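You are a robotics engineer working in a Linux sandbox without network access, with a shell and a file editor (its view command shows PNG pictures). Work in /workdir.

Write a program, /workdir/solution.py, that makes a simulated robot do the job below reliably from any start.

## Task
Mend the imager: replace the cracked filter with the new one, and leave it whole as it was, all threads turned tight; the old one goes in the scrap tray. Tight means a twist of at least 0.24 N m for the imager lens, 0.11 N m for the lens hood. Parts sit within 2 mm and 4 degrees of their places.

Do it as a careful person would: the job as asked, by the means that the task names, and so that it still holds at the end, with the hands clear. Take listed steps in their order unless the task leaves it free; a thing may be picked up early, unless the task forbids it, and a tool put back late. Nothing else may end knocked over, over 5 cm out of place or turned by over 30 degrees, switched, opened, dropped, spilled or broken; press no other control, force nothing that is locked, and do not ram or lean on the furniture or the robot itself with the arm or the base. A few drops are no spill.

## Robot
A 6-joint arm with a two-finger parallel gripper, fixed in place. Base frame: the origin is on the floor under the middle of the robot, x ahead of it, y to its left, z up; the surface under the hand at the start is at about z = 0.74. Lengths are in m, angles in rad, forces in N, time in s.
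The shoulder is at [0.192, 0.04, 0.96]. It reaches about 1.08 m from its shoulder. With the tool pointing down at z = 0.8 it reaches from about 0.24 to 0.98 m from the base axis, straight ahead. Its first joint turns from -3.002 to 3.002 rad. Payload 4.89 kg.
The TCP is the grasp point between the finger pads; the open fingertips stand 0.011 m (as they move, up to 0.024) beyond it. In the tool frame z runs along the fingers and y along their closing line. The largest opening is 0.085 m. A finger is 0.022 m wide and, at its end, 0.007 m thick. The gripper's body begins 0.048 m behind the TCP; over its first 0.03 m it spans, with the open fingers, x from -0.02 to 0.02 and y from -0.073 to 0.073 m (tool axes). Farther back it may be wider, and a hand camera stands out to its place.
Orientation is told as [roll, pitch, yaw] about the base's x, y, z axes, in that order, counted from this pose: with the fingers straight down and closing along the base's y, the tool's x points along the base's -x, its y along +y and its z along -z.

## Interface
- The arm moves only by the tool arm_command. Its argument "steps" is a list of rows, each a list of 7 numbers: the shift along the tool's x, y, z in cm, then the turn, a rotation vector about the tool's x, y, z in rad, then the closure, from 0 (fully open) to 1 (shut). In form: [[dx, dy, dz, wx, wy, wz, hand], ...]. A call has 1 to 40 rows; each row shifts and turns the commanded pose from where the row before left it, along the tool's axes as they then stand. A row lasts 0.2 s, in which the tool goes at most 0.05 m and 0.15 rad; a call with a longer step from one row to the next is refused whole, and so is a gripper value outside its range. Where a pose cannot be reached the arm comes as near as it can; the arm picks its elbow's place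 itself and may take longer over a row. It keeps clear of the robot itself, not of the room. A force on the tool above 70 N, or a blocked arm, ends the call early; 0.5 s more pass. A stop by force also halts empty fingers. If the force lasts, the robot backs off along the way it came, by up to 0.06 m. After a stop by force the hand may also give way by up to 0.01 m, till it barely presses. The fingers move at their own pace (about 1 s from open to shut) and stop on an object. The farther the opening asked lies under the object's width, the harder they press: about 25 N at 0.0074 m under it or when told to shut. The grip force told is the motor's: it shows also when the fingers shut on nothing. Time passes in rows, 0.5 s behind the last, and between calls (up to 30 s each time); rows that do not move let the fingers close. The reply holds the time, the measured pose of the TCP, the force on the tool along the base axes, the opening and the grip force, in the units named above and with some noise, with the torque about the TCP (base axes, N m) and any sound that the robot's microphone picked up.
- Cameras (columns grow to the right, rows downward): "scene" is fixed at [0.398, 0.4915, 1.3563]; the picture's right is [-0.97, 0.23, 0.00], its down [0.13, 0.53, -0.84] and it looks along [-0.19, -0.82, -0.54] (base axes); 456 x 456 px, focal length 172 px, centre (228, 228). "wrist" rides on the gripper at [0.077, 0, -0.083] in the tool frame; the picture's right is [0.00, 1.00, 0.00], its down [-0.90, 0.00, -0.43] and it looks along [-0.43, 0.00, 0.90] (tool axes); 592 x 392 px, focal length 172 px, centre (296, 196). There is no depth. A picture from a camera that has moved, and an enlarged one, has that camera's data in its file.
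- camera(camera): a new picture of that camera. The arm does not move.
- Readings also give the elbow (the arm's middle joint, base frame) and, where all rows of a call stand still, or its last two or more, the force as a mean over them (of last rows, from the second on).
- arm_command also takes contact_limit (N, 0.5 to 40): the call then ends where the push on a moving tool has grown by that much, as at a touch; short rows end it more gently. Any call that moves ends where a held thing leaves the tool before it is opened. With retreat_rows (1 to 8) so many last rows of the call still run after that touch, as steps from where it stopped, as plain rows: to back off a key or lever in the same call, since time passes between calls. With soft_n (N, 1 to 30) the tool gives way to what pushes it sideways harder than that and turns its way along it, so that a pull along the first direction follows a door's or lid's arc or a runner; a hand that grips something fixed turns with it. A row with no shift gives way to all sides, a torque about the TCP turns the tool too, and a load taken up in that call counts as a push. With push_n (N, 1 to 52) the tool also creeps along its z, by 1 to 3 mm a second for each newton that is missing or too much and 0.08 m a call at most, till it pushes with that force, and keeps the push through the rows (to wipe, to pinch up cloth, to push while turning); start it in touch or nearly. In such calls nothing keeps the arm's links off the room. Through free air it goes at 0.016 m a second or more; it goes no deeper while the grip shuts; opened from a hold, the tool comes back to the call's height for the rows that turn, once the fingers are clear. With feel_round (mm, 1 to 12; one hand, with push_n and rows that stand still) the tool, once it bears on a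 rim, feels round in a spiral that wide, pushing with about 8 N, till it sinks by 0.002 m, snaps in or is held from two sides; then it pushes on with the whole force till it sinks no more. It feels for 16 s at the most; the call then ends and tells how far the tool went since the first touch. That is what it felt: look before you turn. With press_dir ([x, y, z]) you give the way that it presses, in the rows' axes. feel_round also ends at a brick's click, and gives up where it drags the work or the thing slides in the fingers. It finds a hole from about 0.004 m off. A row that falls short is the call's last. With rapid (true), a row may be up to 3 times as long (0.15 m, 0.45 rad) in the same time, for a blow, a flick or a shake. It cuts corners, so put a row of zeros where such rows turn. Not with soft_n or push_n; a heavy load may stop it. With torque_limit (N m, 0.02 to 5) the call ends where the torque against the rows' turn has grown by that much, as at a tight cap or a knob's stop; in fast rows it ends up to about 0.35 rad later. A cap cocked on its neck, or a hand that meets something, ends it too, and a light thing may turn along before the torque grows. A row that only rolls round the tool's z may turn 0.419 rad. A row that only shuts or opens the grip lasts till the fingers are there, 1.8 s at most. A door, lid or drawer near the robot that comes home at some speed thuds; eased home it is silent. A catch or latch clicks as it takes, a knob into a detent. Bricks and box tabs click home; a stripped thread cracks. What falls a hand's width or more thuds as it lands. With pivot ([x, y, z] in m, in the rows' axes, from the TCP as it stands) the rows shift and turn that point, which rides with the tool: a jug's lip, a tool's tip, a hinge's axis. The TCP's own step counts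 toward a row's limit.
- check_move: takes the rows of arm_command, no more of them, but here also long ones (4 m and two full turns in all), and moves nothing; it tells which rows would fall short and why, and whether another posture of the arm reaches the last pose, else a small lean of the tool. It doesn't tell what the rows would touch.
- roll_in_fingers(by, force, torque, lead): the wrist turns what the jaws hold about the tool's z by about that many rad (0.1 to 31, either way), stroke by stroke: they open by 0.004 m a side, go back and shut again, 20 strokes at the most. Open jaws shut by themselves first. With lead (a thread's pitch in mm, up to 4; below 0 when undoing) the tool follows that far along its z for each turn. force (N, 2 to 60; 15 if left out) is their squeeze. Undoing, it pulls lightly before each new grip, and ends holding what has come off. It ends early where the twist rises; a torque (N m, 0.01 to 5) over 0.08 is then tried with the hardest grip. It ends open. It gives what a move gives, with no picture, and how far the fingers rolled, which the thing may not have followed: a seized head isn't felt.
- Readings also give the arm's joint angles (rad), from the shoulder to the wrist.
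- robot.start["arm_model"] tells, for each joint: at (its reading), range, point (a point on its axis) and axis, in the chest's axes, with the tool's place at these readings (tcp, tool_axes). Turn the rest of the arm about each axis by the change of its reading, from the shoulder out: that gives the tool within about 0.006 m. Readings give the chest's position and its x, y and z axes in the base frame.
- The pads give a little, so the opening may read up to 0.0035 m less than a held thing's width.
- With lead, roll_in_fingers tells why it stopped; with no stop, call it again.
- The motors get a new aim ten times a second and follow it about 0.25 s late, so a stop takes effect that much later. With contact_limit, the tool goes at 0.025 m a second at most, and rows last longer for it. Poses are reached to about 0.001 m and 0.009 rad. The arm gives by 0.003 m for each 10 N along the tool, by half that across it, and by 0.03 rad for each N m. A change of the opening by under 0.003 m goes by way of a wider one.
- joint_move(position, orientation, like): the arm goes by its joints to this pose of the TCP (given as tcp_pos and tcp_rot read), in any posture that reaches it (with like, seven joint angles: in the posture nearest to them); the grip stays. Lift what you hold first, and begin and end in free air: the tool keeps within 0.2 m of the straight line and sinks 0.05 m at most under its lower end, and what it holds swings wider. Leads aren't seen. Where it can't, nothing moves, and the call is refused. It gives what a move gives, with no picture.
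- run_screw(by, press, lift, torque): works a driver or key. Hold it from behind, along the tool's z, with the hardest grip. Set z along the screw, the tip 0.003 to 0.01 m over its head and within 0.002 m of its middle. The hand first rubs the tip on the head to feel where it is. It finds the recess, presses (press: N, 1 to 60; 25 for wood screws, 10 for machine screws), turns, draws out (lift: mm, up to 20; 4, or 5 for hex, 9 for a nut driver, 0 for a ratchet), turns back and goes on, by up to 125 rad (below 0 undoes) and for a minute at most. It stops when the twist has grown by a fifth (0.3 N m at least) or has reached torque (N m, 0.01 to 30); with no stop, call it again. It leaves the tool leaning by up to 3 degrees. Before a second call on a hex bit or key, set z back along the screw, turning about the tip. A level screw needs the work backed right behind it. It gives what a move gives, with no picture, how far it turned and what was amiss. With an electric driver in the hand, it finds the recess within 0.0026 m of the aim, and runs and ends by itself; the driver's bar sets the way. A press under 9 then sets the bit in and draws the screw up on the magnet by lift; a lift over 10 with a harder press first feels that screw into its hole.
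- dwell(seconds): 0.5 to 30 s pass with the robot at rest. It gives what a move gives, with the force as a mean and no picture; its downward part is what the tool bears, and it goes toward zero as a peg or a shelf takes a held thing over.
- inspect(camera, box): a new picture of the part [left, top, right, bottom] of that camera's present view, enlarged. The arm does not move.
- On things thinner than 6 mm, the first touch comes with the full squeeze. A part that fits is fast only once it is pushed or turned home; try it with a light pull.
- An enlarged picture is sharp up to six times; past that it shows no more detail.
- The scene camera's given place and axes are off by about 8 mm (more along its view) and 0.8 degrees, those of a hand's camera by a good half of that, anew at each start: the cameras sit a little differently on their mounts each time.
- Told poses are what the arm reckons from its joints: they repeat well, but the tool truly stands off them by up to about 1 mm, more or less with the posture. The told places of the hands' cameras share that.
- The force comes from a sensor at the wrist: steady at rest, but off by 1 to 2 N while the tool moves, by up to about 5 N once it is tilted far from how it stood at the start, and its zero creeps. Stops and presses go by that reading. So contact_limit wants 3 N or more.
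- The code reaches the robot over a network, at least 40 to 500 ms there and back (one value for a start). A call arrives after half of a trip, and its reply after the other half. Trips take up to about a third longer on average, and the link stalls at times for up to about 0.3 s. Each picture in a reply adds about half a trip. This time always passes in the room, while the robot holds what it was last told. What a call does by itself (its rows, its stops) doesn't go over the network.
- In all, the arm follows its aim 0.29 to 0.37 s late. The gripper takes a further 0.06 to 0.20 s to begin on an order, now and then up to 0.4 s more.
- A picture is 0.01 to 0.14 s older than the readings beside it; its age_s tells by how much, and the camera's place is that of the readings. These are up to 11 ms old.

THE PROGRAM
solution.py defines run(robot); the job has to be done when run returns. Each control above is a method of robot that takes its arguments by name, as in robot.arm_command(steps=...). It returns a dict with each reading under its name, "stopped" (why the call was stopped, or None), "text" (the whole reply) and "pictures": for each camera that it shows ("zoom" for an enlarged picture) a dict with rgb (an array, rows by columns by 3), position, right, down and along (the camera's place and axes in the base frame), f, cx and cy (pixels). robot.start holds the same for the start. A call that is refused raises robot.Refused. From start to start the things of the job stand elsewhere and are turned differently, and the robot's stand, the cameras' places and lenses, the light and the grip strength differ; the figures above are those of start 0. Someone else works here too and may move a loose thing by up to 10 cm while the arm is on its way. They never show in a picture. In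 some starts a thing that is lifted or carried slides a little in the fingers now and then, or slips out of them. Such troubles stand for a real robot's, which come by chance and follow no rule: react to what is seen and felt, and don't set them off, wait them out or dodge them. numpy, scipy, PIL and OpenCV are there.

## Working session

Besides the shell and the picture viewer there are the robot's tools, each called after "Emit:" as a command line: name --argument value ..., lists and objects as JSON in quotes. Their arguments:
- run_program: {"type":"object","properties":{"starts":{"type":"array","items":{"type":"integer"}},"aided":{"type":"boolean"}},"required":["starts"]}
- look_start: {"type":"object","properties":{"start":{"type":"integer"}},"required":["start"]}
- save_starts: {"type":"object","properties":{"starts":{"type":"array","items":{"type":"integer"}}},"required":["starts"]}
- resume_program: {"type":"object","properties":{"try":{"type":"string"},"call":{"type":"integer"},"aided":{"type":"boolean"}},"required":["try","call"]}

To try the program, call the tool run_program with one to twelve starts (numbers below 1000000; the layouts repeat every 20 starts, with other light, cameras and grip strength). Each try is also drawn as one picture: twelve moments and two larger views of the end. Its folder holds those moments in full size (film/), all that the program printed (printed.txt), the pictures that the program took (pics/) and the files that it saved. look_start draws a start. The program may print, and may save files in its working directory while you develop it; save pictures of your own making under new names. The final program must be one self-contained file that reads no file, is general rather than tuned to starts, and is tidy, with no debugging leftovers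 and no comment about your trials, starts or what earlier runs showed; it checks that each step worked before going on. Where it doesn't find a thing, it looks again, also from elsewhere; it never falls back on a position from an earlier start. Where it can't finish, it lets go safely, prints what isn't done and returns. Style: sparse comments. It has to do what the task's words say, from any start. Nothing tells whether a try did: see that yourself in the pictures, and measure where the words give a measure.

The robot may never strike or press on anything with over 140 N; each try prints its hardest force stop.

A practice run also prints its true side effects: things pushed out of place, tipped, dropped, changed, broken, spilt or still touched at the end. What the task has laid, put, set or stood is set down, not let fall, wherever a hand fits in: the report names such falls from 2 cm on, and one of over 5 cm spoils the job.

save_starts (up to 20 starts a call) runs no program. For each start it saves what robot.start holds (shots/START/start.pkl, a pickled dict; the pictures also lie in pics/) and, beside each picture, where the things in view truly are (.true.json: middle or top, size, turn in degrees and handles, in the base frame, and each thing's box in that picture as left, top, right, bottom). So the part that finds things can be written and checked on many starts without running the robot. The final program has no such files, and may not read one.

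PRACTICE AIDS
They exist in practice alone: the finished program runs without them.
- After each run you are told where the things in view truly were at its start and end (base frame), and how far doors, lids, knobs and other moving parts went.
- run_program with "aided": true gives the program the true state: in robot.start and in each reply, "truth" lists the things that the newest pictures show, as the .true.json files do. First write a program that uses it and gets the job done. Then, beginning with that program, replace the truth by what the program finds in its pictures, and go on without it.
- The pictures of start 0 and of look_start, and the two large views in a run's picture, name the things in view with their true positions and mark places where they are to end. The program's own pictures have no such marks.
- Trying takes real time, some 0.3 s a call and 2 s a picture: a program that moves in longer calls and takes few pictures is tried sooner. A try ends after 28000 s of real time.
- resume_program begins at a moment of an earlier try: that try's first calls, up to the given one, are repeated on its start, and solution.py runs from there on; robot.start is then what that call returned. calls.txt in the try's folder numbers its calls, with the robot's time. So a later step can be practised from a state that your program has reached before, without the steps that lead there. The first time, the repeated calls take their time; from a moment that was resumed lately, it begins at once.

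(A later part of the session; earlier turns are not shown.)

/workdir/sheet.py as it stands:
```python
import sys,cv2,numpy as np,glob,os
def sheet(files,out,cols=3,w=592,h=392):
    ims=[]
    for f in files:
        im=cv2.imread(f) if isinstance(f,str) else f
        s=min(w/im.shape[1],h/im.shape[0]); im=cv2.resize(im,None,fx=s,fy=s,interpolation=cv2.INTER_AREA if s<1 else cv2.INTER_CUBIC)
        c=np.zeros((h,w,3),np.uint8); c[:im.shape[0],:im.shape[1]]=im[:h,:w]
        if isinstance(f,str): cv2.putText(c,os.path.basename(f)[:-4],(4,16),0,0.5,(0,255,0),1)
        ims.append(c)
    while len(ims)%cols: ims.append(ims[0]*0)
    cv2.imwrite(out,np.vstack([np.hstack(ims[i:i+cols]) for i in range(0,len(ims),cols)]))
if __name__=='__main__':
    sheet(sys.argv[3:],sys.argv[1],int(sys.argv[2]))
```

Emit:
run_program --starts '[20,21,24,25,26,30,31,32,33,37]' --aided true

```text
start 20: the program ran to its end; ended at 76 s after 48 calls; force stops 0; side effects: none; picture: runs/014_start20/film.png
truly, at the start (base frame, m): new filter middle [0.237, -0.527, 0.747], turned 93.0 degrees; lamp ring middle [0.485, -0.544, 0.803], turned 180.0 degrees; imager lens middle [0.485, -0.544, 0.832], turned 180.0 degrees; lens hood middle [0.485, -0.544, 0.864], turned 180.0 degrees; cracked filter middle [0.485, -0.544, 0.861], turned 180.0 degrees; scrap tray inside top [0.66, -0.534, 0.744], turned 0.0 degrees; loan battery middle [0.183, -0.614, 0.753], turned -92.0 degrees; brown mailer left inner wall middle [0.093, -0.488, 0.741], turned to 0.0 degrees (shut 90.0, open 0.0)
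truly, at the end (base frame, m): new filter middle [0.237, -0.527, 0.747], turned 93.0 degrees; lamp ring middle [0.485, -0.544, 0.803], turned 180.0 degrees; imager lens middle [0.485, -0.544, 0.832], turned 180.0 degrees; lens hood middle [0.485, -0.544, 0.864], turned 180.0 degrees; cracked filter middle [0.485, -0.544, 0.861], turned 180.0 degrees; scrap tray inside top [0.66, -0.534, 0.744], turned 0.0 degrees; loan battery middle [0.183, -0.614, 0.753], turned -92.0 degrees; brown mailer left inner wall middle [0.093, -0.488, 0.741], turned to 0.0 degrees (shut 90.0, open 0.0); brown mailer left wall top middle [0.065, -0.488, 0.741], turned to -0.0 degrees (shut 90.0, open 0.0); brown mailer left outer wall middle [0.037, -0.488, 0.741], turned to -0.0 degrees (shut 90.0, open 0.0); brown mailer left back ear middle [0.03, -0.563, 0.741], turned to 0.0 degrees (shut 90.0, open 0.0); brown mailer left front ear middle [0.03, -0.413, 0.741], turned to -0.0 degrees (shut 90.0, open 0.0); brown mailer left lid wing middle [0.022, -0.642, 0.741], turned to 0.0 degrees (shut 90.0, open 0.0); brown mailer back wall middle [-0.085, -0.565, 0.741], turned to -0.0 degrees (shut 90.0, open 0.0); brown mailer middle [-0.085, -0.488, 0.741], turned 180.0 degrees; brown mailer lid middle [-0.085, -0.641, 0.741], turned to -0.0 degrees (shut 90.0, open 0.0)
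truly, parts that move: brown mailer left inner wall turns from 90 (shut) to 0 (open) degrees: 0 at the start, 0 to 0 on the way, 0 at the end; brown mailer front wall turns from 90 (shut) to 0 (open) degrees: 0 at the start, 0 to 0 on the way, 0 at the end; brown mailer left wall top turns from 90 (shut) to 0 (open) degrees: -0 at the start, -0 to -0 on the way, -0 at the end; brown mailer left outer wall turns from 90 (shut) to 0 (open) degrees: -0 at the start, -0 to -0 on the way, -0 at the end; brown mailer left back ear turns from 90 (shut) to 0 (open) degrees: 0 at the start, 0 to 0 on the way, 0 at the end; brown mailer left front ear turns from 90 (shut) to 0 (open) degrees: -0 at the start, -0 to -0 on the way, -0 at the end; brown mailer left lid wing turns from 90 (shut) to 0 (open) degrees: 0 at the start, 0 to 0 on the way, 0 at the end; brown mailer back wall turns from 90 (shut) to 0 (open) degrees: -0 at the start, -0 to -0 on the way, -0 at the end
touch [0.4845, -0.5437, 0.9044] 0.0405 [-0.1, 0.0, -0.3] True

start 21: the program ran to its end; ended at 62 s after 48 calls; force stops 0; side effects: none; picture: runs/014_start21/film.png
truly, at the start (base frame, m): new filter middle [0.351, 0.449, 0.747], turned -72.0 degrees; lamp ring middle [0.444, 0.635, 0.803], turned -90.0 degrees; imager lens middle [0.444, 0.635, 0.832], turned -90.0 degrees; lens hood middle [0.444, 0.635, 0.864], turned -90.0 degrees; cracked filter middle [0.444, 0.635, 0.861], turned -90.0 degrees; scrap tray inside top [0.434, 0.81, 0.744], turned 90.0 degrees
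truly, at the end (base frame, m): new filter middle [0.351, 0.449, 0.747], turned -72.0 degrees; lamp ring middle [0.444, 0.635, 0.803], turned -90.0 degrees; imager lens middle [0.444, 0.635, 0.832], turned -90.0 degrees; lens hood middle [0.444, 0.635, 0.864], turned -90.0 degrees; cracked filter middle [0.444, 0.635, 0.861], turned -90.0 degrees; loan battery middle [0.514, 0.333, 0.753], turned -2.0 degrees; brown mailer left inner wall middle [0.388, 0.243, 0.741], turned to 0.0 degrees (shut 90.0, open 0.0); brown mailer left wall top middle [0.388, 0.215, 0.741], turned to -0.0 degrees (shut 90.0, open 0.0); brown mailer left outer wall middle [0.388, 0.187, 0.741], turned to -0.0 degrees (shut 90.0, open 0.0); brown mailer left front ear middle [0.313, 0.18, 0.741], turned to -0.0 degrees (shut 90.0, open 0.0); brown mailer left back ear middle [0.463, 0.18, 0.741], turned to 0.0 degrees (shut 90.0, open 0.0); brown mailer left lid wing middle [0.542, 0.172, 0.741], turned to 0.0 degrees (shut 90.0, open 0.0); scrap tray middle [0.434, 0.81, 0.753], turned -90.0 degrees; brown mailer middle [0.388, 0.065, 0.741], turned -90.0 degrees; brown mailer front wall middle [0.311, 0.065, 0.741], turned to 0.0 degrees (shut 90.0, open 0.0)
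truly, parts that move: brown mailer left inner wall turns from 90 (shut) to 0 (open) degrees: 0 at the start, 0 to 0 on the way, 0 at the end; brown mailer left outer wall turns from 90 (shut) to 0 (open) degrees: -0 at the start, -0 to -0 on the way, -0 at the end; brown mailer left front ear turns from 90 (shut) to 0 (open) degrees: -0 at the start, -0 to -0 on the way, -0 at the end; brown mailer left back ear turns from 90 (shut) to 0 (open) degrees: 0 at the start, 0 to 0 on the way, 0 at the end; brown mailer left lid wing turns from 90 (shut) to 0 (open) degrees: 0 at the start, 0 to 0 on the way, 0 at the end; brown mailer front wall turns from 90 (shut) to 0 (open) degrees: 0 at the start, 0 to 0 on the way, 0 at the end; brown mailer left wall top turns from 90 (shut) to 0 (open) degrees: -0 at the start, -0 to -0 on the way, -0 at the end
touch [0.4438, 0.635, 0.905] 0.0403 [0.3, 0.6, 0.2] True

start 24: the program ran to its end; ended at 65 s after 48 calls; force stops 0; side effects: none; picture: runs/014_start24/film.png
truly, at the start (base frame, m): new filter middle [0.527, 0.711, 0.747], turned 173.0 degrees; lamp ring middle [0.444, 0.635, 0.803], turned -90.0 degrees; imager lens middle [0.444, 0.635, 0.832], turned -90.0 degrees; lens hood middle [0.444, 0.635, 0.864], turned -90.0 degrees; cracked filter middle [0.444, 0.635, 0.861], turned -90.0 degrees; scrap tray inside top [0.434, 0.81, 0.744], turned 90.0 degrees
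truly, at the end (base frame, m): new filter middle [0.527, 0.711, 0.747], turned 173.0 degrees; lamp ring middle [0.444, 0.635, 0.803], turned -90.0 degrees; imager lens middle [0.444, 0.635, 0.832], turned -90.0 degrees; lens hood middle [0.444, 0.635, 0.864], turned -90.0 degrees; cracked filter middle [0.444, 0.635, 0.861], turned -90.0 degrees; scrap tray inside top [0.434, 0.81, 0.744], turned 90.0 degrees; leaflet middle [0.735, 0.675, 0.873], turned -101.0 degrees; scrap tray middle [0.434, 0.81, 0.753], turned -90.0 degrees; loan battery middle [0.514, 0.333, 0.753], turned -2.0 degrees
truly, parts that move: brown mailer left inner wall turns from 90 (shut) to 0 (open) degrees: 0 at the start, 0 to 0 on the way, 0 at the end
touch [0.444, 0.6347, 0.9048] 0.0396 [0.5, 0.3, 0.9] True

start 25: the program ran to its end; ended at 77 s after 48 calls; force stops 0; side effects: none; picture: runs/014_start25/film.png
truly, at the start (base frame, m): new filter middle [0.343, 0.371, 0.747], turned -79.0 degrees; lamp ring middle [0.494, 0.585, 0.803], turned -90.0 degrees; imager lens middle [0.494, 0.585, 0.832], turned -90.0 degrees; lens hood middle [0.494, 0.585, 0.864], turned -90.0 degrees; cracked filter middle [0.494, 0.585, 0.861], turned -90.0 degrees; scrap tray inside top [0.484, 0.76, 0.744], turned 90.0 degrees; leaflet middle [0.719, 0.564, 0.873], turned -76.0 degrees; loan battery middle [0.564, 0.283, 0.753], turned -2.0 degrees; scrap tray middle [0.484, 0.76, 0.753], turned -90.0 degrees
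truly, at the end (base frame, m): new filter middle [0.343, 0.371, 0.747], turned -79.0 degrees; lamp ring middle [0.494, 0.585, 0.803], turned -90.0 degrees; imager lens middle [0.494, 0.585, 0.832], turned -90.0 degrees; lens hood middle [0.494, 0.585, 0.864], turned -90.0 degrees; cracked filter middle [0.494, 0.585, 0.861], turned -90.0 degrees; scrap tray inside top [0.484, 0.76, 0.744], turned 90.0 degrees; brown mailer left inner wall middle [0.438, 0.193, 0.741], turned to 0.0 degrees (shut 90.0, open 0.0); brown mailer left wall top middle [0.438, 0.165, 0.741], turned to -0.0 degrees (shut 90.0, open 0.0); loan battery middle [0.564, 0.283, 0.753], turned -2.0 degrees; brown mailer left front ear middle [0.363, 0.131, 0.741], turned to -0.0 degrees (shut 90.0, open 0.0); brown mailer left outer wall middle [0.438, 0.137, 0.741], turned to -0.0 degrees (shut 90.0, open 0.0); brown mailer left back ear middle [0.513, 0.131, 0.741], turned to 0.0 degrees (shut 90.0, open 0.0); brown mailer left lid wing middle [0.592, 0.122, 0.741], turned to 0.0 degrees (shut 90.0, open 0.0); brown mailer front wall middle [0.361, 0.015, 0.741], turned to 0.0 degrees (shut 90.0, open 0.0); brown mailer middle [0.438, 0.015, 0.741], turned -90.0 degrees; leaflet middle [0.719, 0.564, 0.873], turned -76.0 degrees
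truly, parts that move: brown mailer left inner wall turns from 90 (shut) to 0 (open) degrees: 0 at the start, 0 to 0 on the way, 0 at the end; brown mailer left front ear turns from 90 (shut) to 0 (open) degrees: -0 at the start, -0 to -0 on the way, -0 at the end; brown mailer left outer wall turns from 90 (shut) to 0 (open) degrees: -0 at the start, -0 to -0 on the way, -0 at the end; brown mailer left back ear turns from 90 (shut) to 0 (open) degrees: 0 at the start, 0 to 0 on the way, 0 at the end; brown mailer left lid wing turns from 90 (shut) to 0 (open) degrees: 0 at the start, 0 to 0 on the way, 0 at the end; brown mailer front wall turns from 90 (shut) to 0 (open) degrees: 0 at the start, 0 to 0 on the way, 0 at the end; brown mailer left wall top turns from 90 (shut) to 0 (open) degrees: -0 at the start, -0 to -0 on the way, -0 at the end
touch [0.494, 0.5853, 0.9044] 0.0405 [-0.2, -0.1, 0.1] True

start 26: the program ran to its end; ended at 69 s after 48 calls; force stops 0; side effects: none; picture: runs/014_start26/film.png
truly, at the start (base frame, m): new filter middle [0.289, 0.654, 0.747], turned -85.0 degrees; lamp ring middle [0.394, 0.585, 0.803], turned -90.0 degrees; imager lens middle [0.394, 0.585, 0.832], turned -90.0 degrees; lens hood middle [0.394, 0.585, 0.864], turned -90.0 degrees; cracked filter middle [0.394, 0.585, 0.861], turned -90.0 degrees; loan battery middle [0.464, 0.283, 0.753], turned -2.0 degrees; brown mailer left lid wing middle [0.492, 0.122, 0.741], turned to 0.0 degrees (shut 90.0, open 0.0); brown mailer left back ear middle [0.413, 0.13, 0.741], turned to 0.0 degrees (shut 90.0, open 0.0); leaflet middle [0.753, 0.015, 0.873], turned -90.0 degrees; brown mailer left inner wall middle [0.338, 0.193, 0.741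], turned to 0.0 degrees (shut 90.0, open 0.0); brown mailer left wall top middle [0.338, 0.165, 0.741], turned to -0.0 degrees (shut 90.0, open 0.0); brown mailer left outer wall middle [0.338, 0.137, 0.741], turned to -0.0 degrees (shut 90.0, open 0.0)
truly, at the end (base frame, m): new filter middle [0.289, 0.654, 0.747], turned -85.0 degrees; lamp ring middle [0.394, 0.585, 0.803], turned -90.0 degrees; imager lens middle [0.394, 0.585, 0.832], turned -90.0 degrees; lens hood middle [0.394, 0.585, 0.864], turned -90.0 degrees; cracked filter middle [0.394, 0.585, 0.861], turned -90.0 degrees; scrap tray inside top [0.384, 0.76, 0.744], turned 90.0 degrees; scrap tray middle [0.384, 0.76, 0.753], turned -90.0 degrees; leaflet middle [0.698, 0.695, 0.873], turned -77.0 degrees
truly, parts that move: brown mailer left lid wing turns from 90 (shut) to 0 (open) degrees: 0 at the start, 0 to 0 on the way, 0 at the end; brown mailer left back ear turns from 90 (shut) to 0 (open) degrees: 0 at the start, 0 to 0 on the way, 0 at the end; brown mailer left inner wall turns from 90 (shut) to 0 (open) degrees: 0 at the start, 0 to 0 on the way, 0 at the end; brown mailer left wall top turns from 90 (shut) to 0 (open) degrees: -0 at the start, -0 to -0 on the way, -0 at the end; brown mailer left outer wall turns from 90 (shut) to 0 (open) degrees: -0 at the start, -0 to -0 on the way, -0 at the end
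touch [0.3937, 0.5849, 0.9045] 0.0394 [0.7, -0.3, 1.6] True

start 30: the program ran to its end; ended at 75 s after 48 calls; force stops 0; side effects: none; picture: runs/014_start30/film.png
truly, at the start (base frame, m): new filter middle [0.405, -0.418, 0.747], turned 3.0 degrees; lamp ring middle [0.535, -0.494, 0.803], turned 180.0 degrees; imager lens middle [0.535, -0.494, 0.832], turned 180.0 degrees; lens hood middle [0.535, -0.494, 0.864], turned 180.0 degrees; cracked filter middle [0.535, -0.494, 0.861], turned 180.0 degrees; scrap tray inside top [0.71, -0.484, 0.744], turned 0.0 degrees; brown mailer left wall top middle [0.115, -0.438, 0.741], turned to -0.0 degrees (shut 90.0, open 0.0); brown mailer left inner wall middle [0.143, -0.438, 0.741], turned to 0.0 degrees (shut 90.0, open 0.0); brown mailer left outer wall middle [0.087, -0.438, 0.741], turned to -0.0 degrees (shut 90.0, open 0.0); brown mailer left back ear middle [0.08, -0.513, 0.741], turned to 0.0 degrees (shut 90.0, open 0.0); brown mailer left front ear middle [0.08, -0.363, 0.741], turned to -0.0 degrees (shut 90.0, open 0.0); loan battery middle [0.233, -0.564, 0.753], turned -92.0 degrees; brown mailer left lid wing middle [0.072, -0.592, 0.741], turned to 0.0 degrees (shut 90.0, open 0.0); brown mailer middle [-0.035, -0.438, 0.741], turned 180.0 degrees; brown mailer back wall middle [-0.035, -0.515, 0.741], turned to -0.0 degrees (shut 90.0, open 0.0); brown mailer front wall middle [-0.035, -0.361, 0.741], turned to 0.0 degrees (shut 90.0, open 0.0)
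truly, at the end (base frame, m): new filter middle [0.405, -0.418, 0.747], turned 3.0 degrees; lamp ring middle [0.535, -0.494, 0.803], turned 180.0 degrees; imager lens middle [0.535, -0.494, 0.832], turned -180.0 degrees; lens hood middle [0.535, -0.494, 0.864], turned -180.0 degrees; cracked filter middle [0.535, -0.494, 0.861], turned -180.0 degrees; scrap tray inside top [0.71, -0.484, 0.744], turned 0.0 degrees; loan battery middle [0.233, -0.564, 0.753], turned -92.0 degrees; brown mailer left inner wall middle [0.143, -0.438, 0.741], turned to 0.0 degrees (shut 90.0, open 0.0); brown mailer left wall top middle [0.115, -0.438, 0.741], turned to -0.0 degrees (shut 90.0, open 0.0); scrap tray middle [0.71, -0.484, 0.753], turned 180.0 degrees; brown mailer left outer wall middle [0.087, -0.438, 0.741], turned to -0.0 degrees (shut 90.0, open 0.0); brown mailer left front ear middle [0.08, -0.363, 0.741], turned to -0.0 degrees (shut 90.0, open 0.0); brown mailer left back ear middle [0.08, -0.513, 0.741], turned to 0.0 degrees (shut 90.0, open 0.0); leaflet middle [0.568, -0.791, 0.873], turned 172.0 degrees; brown mailer left lid wing middle [0.072, -0.592, 0.741], turned to 0.0 degrees (shut 90.0, open 0.0)
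truly, parts that move: brown mailer left wall top turns from 90 (shut) to 0 (open) degrees: -0 at the start, -0 to -0 on the way, -0 at the end; brown mailer left inner wall turns from 90 (shut) to 0 (open) degrees: 0 at the start, 0 to 0 on the way, 0 at the end; brown mailer left outer wall turns from 90 (shut) to 0 (open) degrees: -0 at the start, -0 to -0 on the way, -0 at the end; brown mailer left back ear turns from 90 (shut) to 0 (open) degrees: 0 at the start, 0 to 0 on the way, 0 at the end; brown mailer left front ear turns from 90 (shut) to 0 (open) degrees: -0 at the start, -0 to -0 on the way, -0 at the end; brown mailer left lid wing turns from 90 (shut) to 0 (open) degrees: 0 at the start, 0 to 0 on the way, 0 at the end; brown mailer back wall turns from 90 (shut) to 0 (open) degrees: -0 at the start, -0 to -0 on the way, -0 at the end; brown mailer front wall turns from 90 (shut) to 0 (open) degrees: 0 at the start, 0 to 0 on the way, 0 at the end
touch [0.5348, -0.4942, 0.9042] 0.04 [0.2, -0.1, 0.4] True

start 31: the program ran to its end; ended at 77 s after 48 calls; force stops 0; side effects: none; picture: runs/014_start31/film.png
truly, at the start (base frame, m): new filter middle [0.507, 0.564, 0.747], turned 108.0 degrees; lamp ring middle [0.394, 0.735, 0.803], turned -90.0 degrees; imager lens middle [0.394, 0.735, 0.832], turned -90.0 degrees; lens hood middle [0.394, 0.735, 0.864], turned -90.0 degrees; cracked filter middle [0.394, 0.735, 0.861], turned -90.0 degrees; scrap tray inside top [0.271, 0.614, 0.744], turned 39.0 degrees; brown mailer left inner wall middle [0.338, 0.343, 0.741], turned to 0.0 degrees (shut 90.0, open 0.0); brown mailer left front ear middle [0.263, 0.28, 0.741], turned to -0.0 degrees (shut 90.0, open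 0.0); brown mailer left wall top middle [0.338, 0.315, 0.741], turned to -0.0 degrees (shut 90.0, open 0.0); brown mailer left outer wall middle [0.338, 0.287, 0.741], turned to -0.0 degrees (shut 90.0, open 0.0); scrap tray middle [0.271, 0.614, 0.753], turned -141.0 degrees; loan battery middle [0.464, 0.433, 0.753], turned -2.0 degrees; brown mailer left back ear middle [0.413, 0.28, 0.741], turned to 0.0 degrees (shut 90.0, open 0.0); brown mailer front wall middle [0.261, 0.165, 0.741], turned to 0.0 degrees (shut 90.0, open 0.0)
truly, at the end (base frame, m): new filter middle [0.507, 0.564, 0.747], turned 108.0 degrees; lamp ring middle [0.394, 0.735, 0.803], turned -90.0 degrees; imager lens middle [0.394, 0.735, 0.832], turned -90.0 degrees; lens hood middle [0.394, 0.735, 0.864], turned -90.0 degrees; cracked filter middle [0.394, 0.735, 0.861], turned -90.0 degrees; scrap tray inside top [0.271, 0.614, 0.744], turned 39.0 degrees; loan battery middle [0.464, 0.433, 0.753], turned -2.0 degrees; leaflet middle [0.569, 0.823, 0.873], turned -94.0 degrees; scrap tray middle [0.271, 0.614, 0.753], turned -141.0 degrees; brown mailer left inner wall middle [0.338, 0.343, 0.741], turned to 0.0 degrees (shut 90.0, open 0.0); brown mailer left lid wing middle [0.492, 0.272, 0.741], turned to 0.0 degrees (shut 90.0, open 0.0); brown mailer left back ear middle [0.413, 0.28, 0.741], turned to 0.0 degrees (shut 90.0, open 0.0); brown mailer left outer wall middle [0.338, 0.287, 0.741], turned to -0.0 degrees (shut 90.0, open 0.0); brown mailer left front ear middle [0.263, 0.28, 0.741], turned to -0.0 degrees (shut 90.0, open 0.0)
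truly, parts that move: brown mailer left inner wall turns from 90 (shut) to 0 (open) degrees: 0 at the start, 0 to 0 on the way, 0 at the end; brown mailer left front ear turns from 90 (shut) to 0 (open) degrees: -0 at the start, -0 to -0 on the way, -0 at the end; brown mailer left wall top turns from 90 (shut) to 0 (open) degrees: -0 at the start, -0 to -0 on the way, -0 at the end; brown mailer left outer wall turns from 90 (shut) to 0 (open) degrees: -0 at the start, -0 to -0 on the way, -0 at the end; brown mailer left back ear turns from 90 (shut) to 0 (open) degrees: 0 at the start, 0 to 0 on the way, 0 at the end; brown mailer front wall turns from 90 (shut) to 0 (open) degrees: 0 at the start, 0 to 0 on the way, 0 at the end; brown mailer left lid wing turns from 90 (shut) to 0 (open) degrees: 0 at the start, 0 to 0 on the way, 0 at the end
touch [0.3935, 0.7351, 0.9041] 0.04 [0.3, -0.6, 0.8] True

start 32: the program ran to its end; ended at 77 s after 48 calls; force stops 0; side effects: none; picture: runs/014_start32/film.png
truly, at the start (base frame, m): new filter middle [0.503, 0.517, 0.747], turned 150.0 degrees; lamp ring middle [0.494, 0.635, 0.803], turned -90.0 degrees; imager lens middle [0.494, 0.635, 0.832], turned -90.0 degrees; lens hood middle [0.494, 0.635, 0.864], turned -90.0 degrees; scrap tray inside top [0.398, 0.621, 0.744], turned 94.0 degrees
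truly, at the end (base frame, m): new filter middle [0.503, 0.517, 0.747], turned 150.0 degrees; lamp ring middle [0.494, 0.635, 0.803], turned -90.0 degrees; imager lens middle [0.494, 0.635, 0.832], turned -90.0 degrees; lens hood middle [0.494, 0.635, 0.864], turned -90.0 degrees; scrap tray inside top [0.398, 0.621, 0.744], turned 94.0 degrees; scrap tray middle [0.398, 0.621, 0.753], turned -86.0 degrees; loan battery middle [0.564, 0.333, 0.753], turned -2.0 degrees; leaflet middle [0.712, 0.749, 0.873], turned -102.0 degrees; brown mailer left inner wall middle [0.438, 0.243, 0.741], turned to 0.0 degrees (shut 90.0, open 0.0); brown mailer left outer wall middle [0.438, 0.187, 0.741], turned to -0.0 degrees (shut 90.0, open 0.0); brown mailer left back ear middle [0.513, 0.18, 0.741], turned to 0.0 degrees (shut 90.0, open 0.0); brown mailer left lid wing middle [0.592, 0.172, 0.741], turned to 0.0 degrees (shut 90.0, open 0.0); brown mailer left front ear middle [0.363, 0.18, 0.741], turned to -0.0 degrees (shut 90.0, open 0.0)
truly, parts that move: brown mailer left inner wall turns from 90 (shut) to 0 (open) degrees: 0 at the start, 0 to 0 on the way, 0 at the end; brown mailer left outer wall turns from 90 (shut) to 0 (open) degrees: -0 at the start, -0 to -0 on the way, -0 at the end; brown mailer left back ear turns from 90 (shut) to 0 (open) degrees: 0 at the start, 0 to 0 on the way, 0 at the end; brown mailer left lid wing turns from 90 (shut) to 0 (open) degrees: 0 at the start, 0 to 0 on the way, 0 at the end; brown mailer left front ear turns from 90 (shut) to 0 (open) degrees: -0 at the start, -0 to -0 on the way, -0 at the end
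touch [0.4938, 0.6354, 0.905] 0.0405 [0.2, 0.2, 0.7] True

start 33: the program ran to its end; ended at 77 s after 48 calls; force stops 0; side effects: none; picture: runs/014_start33/film.png
truly, at the start (base frame, m): new filter middle [0.547, 0.567, 0.747], turned -40.0 degrees; lamp ring middle [0.444, 0.585, 0.803], turned -90.0 degrees; imager lens middle [0.444, 0.585, 0.832], turned -90.0 degrees; lens hood middle [0.444, 0.585, 0.864], turned -90.0 degrees; scrap tray inside top [0.434, 0.76, 0.744], turned 90.0 degrees; brown mailer left lid wing middle [0.542, 0.122, 0.741], turned to 0.0 degrees (shut 90.0, open 0.0); brown mailer lid middle [0.541, 0.015, 0.741], turned to -0.0 degrees (shut 90.0, open 0.0); brown mailer left back ear middle [0.463, 0.131, 0.741], turned to 0.0 degrees (shut 90.0, open 0.0); brown mailer tuck flap middle [0.614, 0.015, 0.741], turned to -0.0 degrees (shut 90.0, open 0.0); brown mailer back wall middle [0.465, 0.015, 0.741], turned to -0.0 degrees (shut 90.0, open 0.0); loan battery middle [0.514, 0.283, 0.753], turned -2.0 degrees; leaflet middle [0.803, 0.015, 0.873], turned -90.0 degrees; brown mailer left outer wall middle [0.388, 0.137, 0.741], turned to -0.0 degrees (shut 90.0, open 0.0); brown mailer left wall top middle [0.388, 0.165, 0.741], turned to -0.0 degrees (shut 90.0, open 0.0); brown mailer left inner wall middle [0.388, 0.193, 0.741], turned to 0.0 degrees (shut 90.0, open 0.0); brown mailer middle [0.388, 0.015, 0.741], turned -90.0 degrees
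truly, at the end (base frame, m): new filter middle [0.547, 0.567, 0.747], turned -40.0 degrees; lamp ring middle [0.444, 0.585, 0.803], turned -90.0 degrees; imager lens middle [0.444, 0.585, 0.832], turned -90.0 degrees; lens hood middle [0.444, 0.585, 0.864], turned -90.0 degrees; cracked filter middle [0.444, 0.585, 0.861], turned -90.0 degrees; scrap tray inside top [0.434, 0.76, 0.744], turned 90.0 degrees; leaflet middle [0.748, 0.627, 0.873], turned -100.0 degrees; scrap tray middle [0.434, 0.76, 0.753], turned -90.0 degrees; loan battery middle [0.514, 0.283, 0.753], turned -2.0 degrees
truly, parts that move: brown mailer left lid wing turns from 90 (shut) to 0 (open) degrees: 0 at the start, 0 to 0 on the way, 0 at the end; brown mailer lid turns from 90 (shut) to 0 (open) degrees: -0 at the start, -0 to -0 on the way, -0 at the end; brown mailer left back ear turns from 90 (shut) to 0 (open) degrees: 0 at the start, 0 to 0 on the way, 0 at the end; brown mailer tuck flap turns from 90 (shut) to 0 (open) degrees: -0 at the start, -0 to -0 on the way, -0 at the end; brown mailer back wall turns from 90 (shut) to 0 (open) degrees: -0 at the start, -0 to -0 on the way, -0 at the end; brown mailer left outer wall turns from 90 (shut) to 0 (open) degrees: -0 at the start, -0 to -0 on the way, -0 at the end; brown mailer left wall top turns from 90 (shut) to 0 (open) degrees: -0 at the start, -0 to -0 on the way, -0 at the end; brown mailer left inner wall turns from 90 (shut) to 0 (open) degrees: 0 at the start, 0 to 0 on the way, 0 at the end
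touch [0.4442, 0.5855, 0.9045] 0.04 [-0.5, 0.1, 0.8] True

start 37: the program ran to its end; ended at 59 s after 48 calls; force stops 0; side effects: none; picture: runs/014_start37/film.png
truly, at the start (base frame, m): new filter middle [0.281, 0.67, 0.747], turned -130.0 degrees; lamp ring middle [0.394, 0.735, 0.803], turned -90.0 degrees; imager lens middle [0.394, 0.735, 0.832], turned -90.0 degrees; lens hood middle [0.394, 0.735, 0.864], turned -90.0 degrees; cracked filter middle [0.394, 0.735, 0.861], turned -90.0 degrees; scrap tray inside top [0.384, 0.91, 0.744], turned 90.0 degrees
truly, at the end (base frame, m): new filter middle [0.281, 0.67, 0.747], turned -130.0 degrees; lamp ring middle [0.394, 0.735, 0.803], turned -90.0 degrees; imager lens middle [0.394, 0.735, 0.832], turned -90.0 degrees; lens hood middle [0.394, 0.735, 0.864], turned -90.0 degrees; cracked filter middle [0.394, 0.735, 0.861], turned -90.0 degrees; scrap tray inside top [0.384, 0.91, 0.744], turned 90.0 degrees; scrap tray middle [0.384, 0.91, 0.753], turned -90.0 degrees; loan battery middle [0.464, 0.433, 0.753], turned -2.0 degrees; leaflet middle [0.615, 0.804, 0.873], turned -70.0 degrees; brown mailer left inner wall middle [0.338, 0.343, 0.741], turned to 0.0 degrees (shut 90.0, open 0.0); brown mailer left wall top middle [0.338, 0.315, 0.741], turned to -0.0 degrees (shut 90.0, open 0.0); brown mailer left outer wall middle [0.338, 0.287, 0.741], turned to -0.0 degrees (shut 90.0, open 0.0); brown mailer left front ear middle [0.263, 0.281, 0.741], turned to -0.0 degrees (shut 90.0, open 0.0)
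truly, parts that move: brown mailer left inner wall turns from 90 (shut) to 0 (open) degrees: 0 at the start, 0 to 0 on the way, 0 at the end; brown mailer left wall top turns from 90 (shut) to 0 (open) degrees: -0 at the start, -0 to -0 on the way, -0 at the end; brown mailer left outer wall turns from 90 (shut) to 0 (open) degrees: -0 at the start, -0 to -0 on the way, -0 at the end; brown mailer left front ear turns from 90 (shut) to 0 (open) degrees: -0 at the start, -0 to -0 on the way, -0 at the end
touch [0.394, 0.7353, 0.9046] 0.0398 [0.0, 0.8, 1.1] True
```

```bash
cd /workdir; cat > data.py <<'EOF'
import pickle,glob,numpy as np
def logs(pat='runs/014_*'):
    for d in sorted(glob.glob(pat)):
        L=pickle.load(open(d+'/log.pkl','rb'))
        T={}
        for p in L:
            for t in p['truth'] or []:
                if t['name']=='leaflet':
                    hood=[x for q in L for x in q['truth'] if x['name']=='lens hood'][0]
                    if np.linalg.norm(np.subtract(t['centre'],hood['centre']))>0.45: continue
                T.setdefault(t['name'],t)
        yield d,L,T
EOF
python3 -c "
from data import *
from sheet import sheet
ims=[]
for d,L,T in logs():
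    c=[p for p in L if p['tag']=='cal']
    ims+= [c[1]['rgb'][:,:,::-1],[p for p in L if p['tag']=='newz'][0]['rgb'][:,:,::-1]]
sheet(ims,'v/a.png',5,355,235)
"
```

```text
(no output)
```

View /workdir/v/a.png

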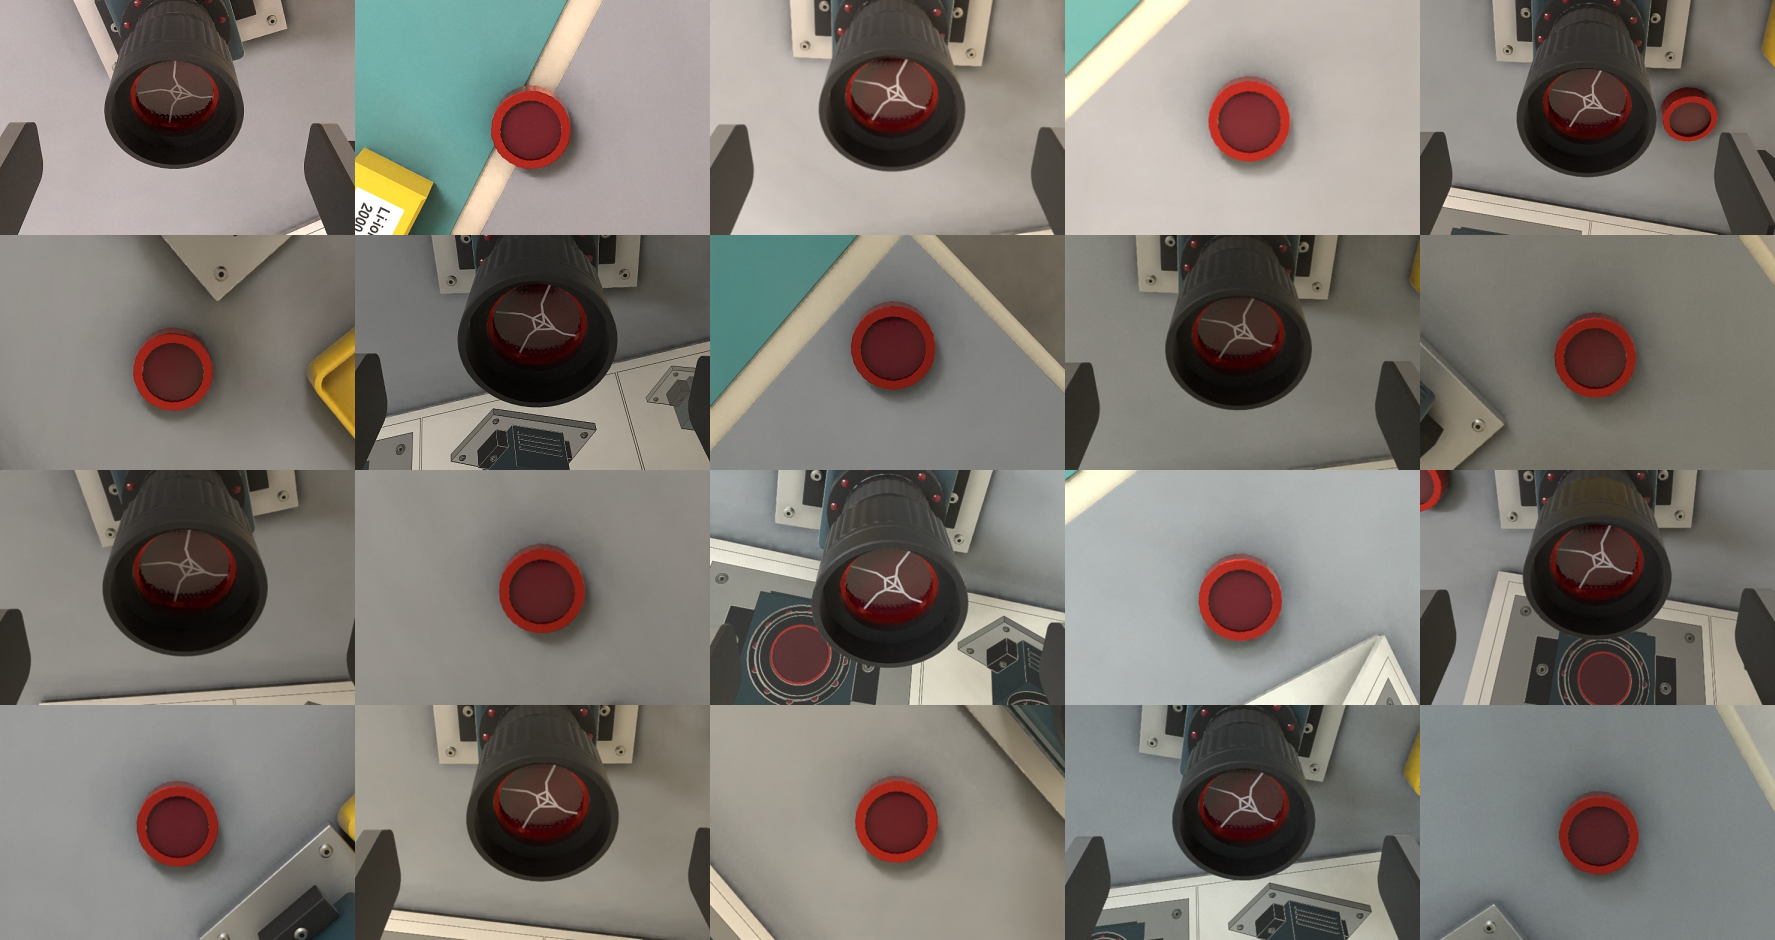

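```bash
cd /workdir; cat > vis.py <<'EOF'
import cv2
import numpy as np
from scipy import ndimage
from scipy.optimize import least_squares
from scipy.spatial import cKDTree
from scipy.spatial.transform import Rotation

UP = np.array([0.0, 0.0, 1.0])


class Part:
    """A round part; rim lists (radius, sign of the outward step, seen all round) of its top face."""

    def __init__(self, name, radius, height, rim, red):
        self.name, self.radius, self.height, self.rim, self.red = name, radius, height, rim, red


HOOD = Part("lens hood", 0.025, 0.036, [(0.025, 1, False), (0.0222, 1, True)], False)
FILTER = Part("filter", 0.020, 0.014, [(0.0198, -1, True), (0.0153, 1, True)], True)


class View:
    """A picture with its camera; mount is the camera's shift and turn off its told pose."""

    def __init__(self, pic, mount=np.zeros(6)):
        self.rgb = np.asarray(pic["rgb"], np.float32)
        self.f, self.c = pic["f"], np.array([pic["cx"], pic["cy"]]) - 0.5
        u, _, vt = np.linalg.svd(np.array([pic["right"], pic["down"], pic["along"]], float).T)
        self.told = np.array(pic["position"], float), u @ vt
        self.adjust(mount)

    def adjust(self, mount):
        pos, axes = self.told
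        self.pos = pos + axes @ mount[:3]
        self.axes = axes @ Rotation.from_rotvec(mount[3:]).as_matrix()

    def project(self, points):
        d = (points - self.pos) @ self.axes
        return self.c + self.f * d[..., :2] / np.maximum(d[..., 2:], 1e-4)

    def rays(self, uv):
        d = (uv - self.c) / self.f
        return np.concatenate([d, np.ones_like(d[..., :1])], -1) @ self.axes.T

    def on_plane(self, uv, point, normal=UP):
        d = self.rays(uv)
        return self.pos + d * ((point - self.pos) @ normal / (d @ normal))[..., None]

    def sample(self, image, points):
        uv = self.project(points)
        flat = uv.reshape(-1, 2)
        values = ndimage.map_coordinates(image, [flat[:, 1], flat[:, 0]], order=1, cval=np.nan)
        return values.reshape(uv.shape[:-1])

    def shade(self, part, blur):
        image = self.rgb[..., 0] - self.rgb[..., 1] if part.red else self.rgb.mean(2)
        return cv2.GaussianBlur(image, (0, 0), blur)


def spokes(axis, count):
    a = np.cross(axis, [1.0, 0, 0] if abs(axis[0]) < 0.9 else [0, 1.0, 0])
    a /= np.linalg.norm(a)
    t = np.arange(count) * 2 * np.pi / count
    return np.outer(np.cos(t), a) + np.outer(np.sin(t), np.cross(axis, a))


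def rim_spokes(view, centre, axis, whole, count):
    out = spokes(axis, count)
    return out if whole else out[out @ (view.pos - centre) < 0.015]


def rim_search(view, part, centres, axes):
    """The (score, centre, axis) at which the part's rim shows best."""
    pixel = np.linalg.norm(centres.mean(0) - view.pos) / view.f
    image = view.shade(part, max(0.8, 0.0004 / pixel))
    gap, best = max(0.0011, 1.2 * pixel), (-1.0, None, None)
    for axis in axes:
        total, count = 0.0, 0
        for radius, sign, whole in part.rim:
            out = rim_spokes(view, centres.mean(0), axis, whole, 36)
            inner = view.sample(image, centres[:, None] + out * (radius - gap))
            outer = view.sample(image, centres[:, None] + out * (radius + gap))
            scale = 30.0 if part.red else 3.0 + 0.3 * np.minimum(inner, outer)
            total += np.nan_to_num(np.tanh(sign * (outer - inner) / scale)).sum(1)
            count += len(out)
        k = np.argmax(total)
        if total[k] / count > best[0]:
            best = total[k] / count, centres[k], axis
    return best


def rim_edges(view, part, centre, axis, reach):
    """Pixels on the rim's edges near this pose, and the radius that each belongs to."""
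    image = view.shade(part, 0.9)
    offsets = np.linspace(-reach, reach, 41)
    pixels, radii = [], []
    for radius, sign, whole in part.rim:
        out = rim_spokes(view, centre, axis, whole, 120)
        profile = view.sample(image, centre + out[:, None] * (radius + offsets)[:, None])
        slope = np.nan_to_num(sign * ndimage.gaussian_filter1d(profile, 1.5, axis=1, order=1))
        k = slope.argmax(1)
        near = np.clip(slope - 0.6 * slope.max(1, keepdims=True), 0, None) * (abs(np.arange(41) - k[:, None]) <= 6)
        good = (k > 1) & (k < 39) & (slope.clip(0).sum(1) > (12 if part.red else 4))
        found = radius + near[good] @ offsets / near[good].sum(1)
        pixels.append(view.project(centre + out[good] * found[:, None]))
        radii.append(np.full(good.sum(), radius))
    return np.concatenate(pixels), np.concatenate(radii)


def rim_misfit(view, edges, centre, axis):
    return np.linalg.norm(view.on_plane(edges[0], centre, axis) - centre, axis=1) - edges[1]


def rim_fit(view, part, centre, axis, shifts, turns=()):
    """Refines a pose along these shifts and about these turns; gives it with the share of rim that fits."""
    shifts, turns = np.reshape(shifts, (-1, 3)), np.reshape(turns, (-1, 3))

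    def pose(x):
        return (centre + x[:len(shifts)] @ shifts / 1000,
                Rotation.from_rotvec(x[len(shifts):] @ turns / 20).apply(axis))

    x = np.zeros(len(shifts) + len(turns))
    for reach in (0.0015, 0.0012, 0.001):
        edges = rim_edges(view, part, *pose(x), reach)
        if len(edges[1]) < 30:
            return centre, axis, 0.0
        x = least_squares(lambda y: 1000 * rim_misfit(view, edges, *pose(y)), x, loss="cauchy", f_scale=0.25).x
    wanted = sum(len(rim_spokes(view, *pose(x), whole, 120)) for _, _, whole in part.rim)
    return *pose(x), (abs(rim_misfit(view, edges, *pose(x))) < 0.0005).sum() / wanted


def lattice(*spans):
    """Points of a grid; each span is (direction, from, to, step)."""
    points = np.zeros((1, 3))
    for direction, low, high, step in spans:
        steps = np.arange(low, high + step / 2, step)[:, None] * np.asarray(direction, float)
        points = (points[:, None] + steps).reshape(-1, 3)
    return points


def find_upright(view, part, guess, reach, depth=0.0):
    """The middle of the top of an upright part near the guess, and how well its rim fits."""
    sight = (guess - view.pos) / abs(guess[2] - view.pos[2])
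    grid = lattice(((1, 0, 0), -reach, reach, 0.001), ((0, 1, 0), -reach, reach, 0.001),
                   (sight, -depth, depth, 0.004))
    _, centre, _ = rim_search(view, part, guess + grid, [UP])
    centre, _, share = rim_fit(view, part, centre, UP, np.eye(3)[:3 if depth else 2])
    return centre, share


def calibrate(views, centres, height):
    """The camera's mount and the hood's axis, from views all round of its top at a known height."""
    edges = [rim_edges(v, HOOD, c, UP, 0.001) for v, c in zip(views, centres)]

    def misfit(x):
        for view in views:
            view.adjust(x[:6] / 1000)
        centre = np.array([x[6] / 1000, x[7] / 1000, height])
        rim = [1000 * rim_misfit(v, e, centre, UP) for v, e in zip(views, edges)]
        return np.concatenate(rim + [x[:6] / [15, 15, 15, 25, 25, 25]])

    x = np.concatenate([np.zeros(6), 1000 * np.mean(centres, 0)[:2]])
    x = least_squares(misfit, x).x
    x = least_squares(misfit, x, loss="cauchy", f_scale=0.25).x
    return x[:6] / 1000, np.array([x[6] / 1000, x[7] / 1000, height]), float(np.median(abs(misfit(x)))) / 1000
EOF
cat > t_cal.py <<'EOF'
from data import *; from vis import *; import time
np.set_printoptions(precision=2,suppress=True,linewidth=200)
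for d,L,T in logs():
    top=np.array(T['lens hood']['centre'])+[0,0,0.018]
    t=time.time()
    V=[View(p) for p in L if p['tag']=='cal']
    F=[find_upright(v,HOOD,top,0.012,0.008) for v in V]
    m,c,e=calibrate(V,[f[0] for f in F],0.882)
    G=[rim_fit(v,HOOD,c,UP,np.eye(3),np.eye(3)[:2]) for v in V]
    # radii
    rr=[]
    for v in V:
        ed=rim_edges(v,HOOD,c,UP,0.001); mf=rim_misfit(v,ed,c,UP)
        rr.append([np.median(mf[ed[1]==r[0]])*1000 for r in HOOD.rim])
    nf=np.array(T['new filter']['centre'])+[0,0,0.007]
    v=View([p for p in L if p['tag']=='newz'][0],m); n,s=find_upright(v,FILTER,nf,0.012)
    ed=rim_edges(v,FILTER,n,UP,0.001); mf=rim_misfit(v,ed,n,UP)
    print(d[-2:],m*1000,'axis',(c-top)*1000,'res %.3f'%(e*1000),'share',np.array([f[1] for f in F]).min().round(2),'rad',np.mean(rr,0),'maxdev',np.abs([g[0]-c for g in G]).max(0)*1000,'tilt',np.degrees(np.abs([g[1][:2] for g in G]).max()).round(1),'| new',(n-nf)[:2]*1000,round(s,2),np.array([np.median(mf[ed[1]==r[0]])*1000 for r in FILTER.rim]),'%.1fs'%(time.time()-t))
EOF
python3 t_cal.py
```

```text
20 [  0.35   0.27 -14.23   6.71   1.42  -6.14] axis [-0.46 -0.22  0.  ] res 0.259 share 0.48 rad [-0.23  0.16] maxdev [0.28 0.5  0.55] tilt 1.1 | new [-1.42  0.9 ] 1.0 [-0.06 -0.11] 0.6s
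21 [-2.07  2.19 -3.08  6.34 -0.93 -9.14] axis [ 0.01 -0.59  0.  ] res 0.219 share 0.47 rad [-0.21  0.2 ] maxdev [0.17 0.15 0.5 ] tilt 1.1 | new [-0.33 -0.29] 1.0 [-0.01 -0.16] 0.6s
24 [  4.28  -3.38 -13.19   4.2   -5.46  -2.6 ] axis [-0.05 -0.33  0.  ] res 0.229 share 0.42 rad [-0.27  0.18] maxdev [0.2  0.23 0.35] tilt 1.5 | new [ 0.71 -0.52] 1.0 [-0.03 -0.14] 0.6s
25 [ -1.83   3.93   6.45   3.44  -0.2  -10.82] axis [-0.12 -0.21  0.  ] res 0.202 share 0.53 rad [-0.16  0.23] maxdev [0.17 0.35 0.78] tilt 0.5 | new [ 0.24 -1.36] 1.0 [ 0.01 -0.07] 0.5s
26 [-0.83  0.09 -4.07  7.55  9.31  2.29] axis [-0.32 -0.66  0.  ] res 0.214 share 0.52 rad [-0.25  0.23] maxdev [0.12 0.37 0.73] tilt 0.7 | new [-1.01 -2.  ] 1.0 [-0.01 -0.15] 0.5s
30 [-1.3   0.15 11.78  7.6  -5.32  5.93] axis [0.43 0.77 0.  ] res 0.172 share 0.48 rad [-0.19  0.22] maxdev [0.15 0.28 0.46] tilt 0.6 | new [-0.01  0.83] 1.0 [ 0.01 -0.12] 0.5s
31 [-3.43 -5.29  5.02  2.48 16.73  2.05] axis [-0.13 -0.69  0.  ] res 0.259 share 0.47 rad [-0.26  0.23] maxdev [0.38 0.55 1.01] tilt 1.0 | new [-0.75 -1.02] 1.0 [ 0.03 -0.13] 0.5s
32 [-1.56  2.69 -1.78  5.42  7.98  3.44] axis [ 0.25 -0.38  0.  ] res 0.186 share 0.59 rad [-0.27  0.16] maxdev [0.2  0.3  0.64] tilt 0.8 | new [0.21 0.28] 1.0 [-0.01 -0.12] 0.5s
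33 [-3.3   0.55  1.17 -2.48 -7.24 10.11] axis [ 0.36 -0.9   0.  ] res 0.195 share 0.56 rad [-0.16  0.21] maxdev [0.32 0.24 0.43] tilt 0.5 | new [ 0.65 -0.92] 1.0 [-0.03 -0.13] 0.5s
37 [ 0.4  -0.56 -7.94 12.47 -3.23  4.95] axis [-0.14  0.27  0.  ] res 0.206 share 0.71 rad [-0.38  0.16] maxdev [0.47 0.43 0.72] tilt 1.8 | new [-0.17 -0.96] 1.0 [-0.02 -0.14] 0.5s
```

```bash
cd /workdir; cat > t_prof.py <<'EOF'
from data import *; from vis import *
rows=[]
for d,L,T in list(logs())[:10:2]:
    top=np.array(T['lens hood']['centre'])+[0,0,0.018]
    V=[View(p) for p in L if p['tag']=='cal']
    F=[find_upright(v,HOOD,top,0.012,0.012) for v in V]
    m,c,e=calibrate(V,[f[0] for f in F],0.882)
    for v in (V[1],V[4]):
        a0=np.arctan2(*(v.pos-c)[1::-1]); t=a0+np.linspace(0,2*np.pi,800); r=np.linspace(0.019,0.028,145)
        P=c+np.stack([np.outer(r,np.cos(t)),np.outer(r,np.sin(t)),np.zeros((145,800))],-1)
        im=np.nan_to_num(v.sample(v.rgb.mean(2),P)); im=cv2.cvtColor(np.clip(im*2.5,0,255).astype(np.uint8),cv2.COLOR_GRAY2BGR)
        for rr in (22,23,24,25): im[int(round((rr-19)*16)),::12]=(0,0,255)
        rows.append(im)
cv2.imwrite('v/a.png',np.vstack([np.hstack(rows[i:i+2]) for i in range(0,10,2)]))
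EOF
python3 t_prof.py
```

```text
(no output)
```

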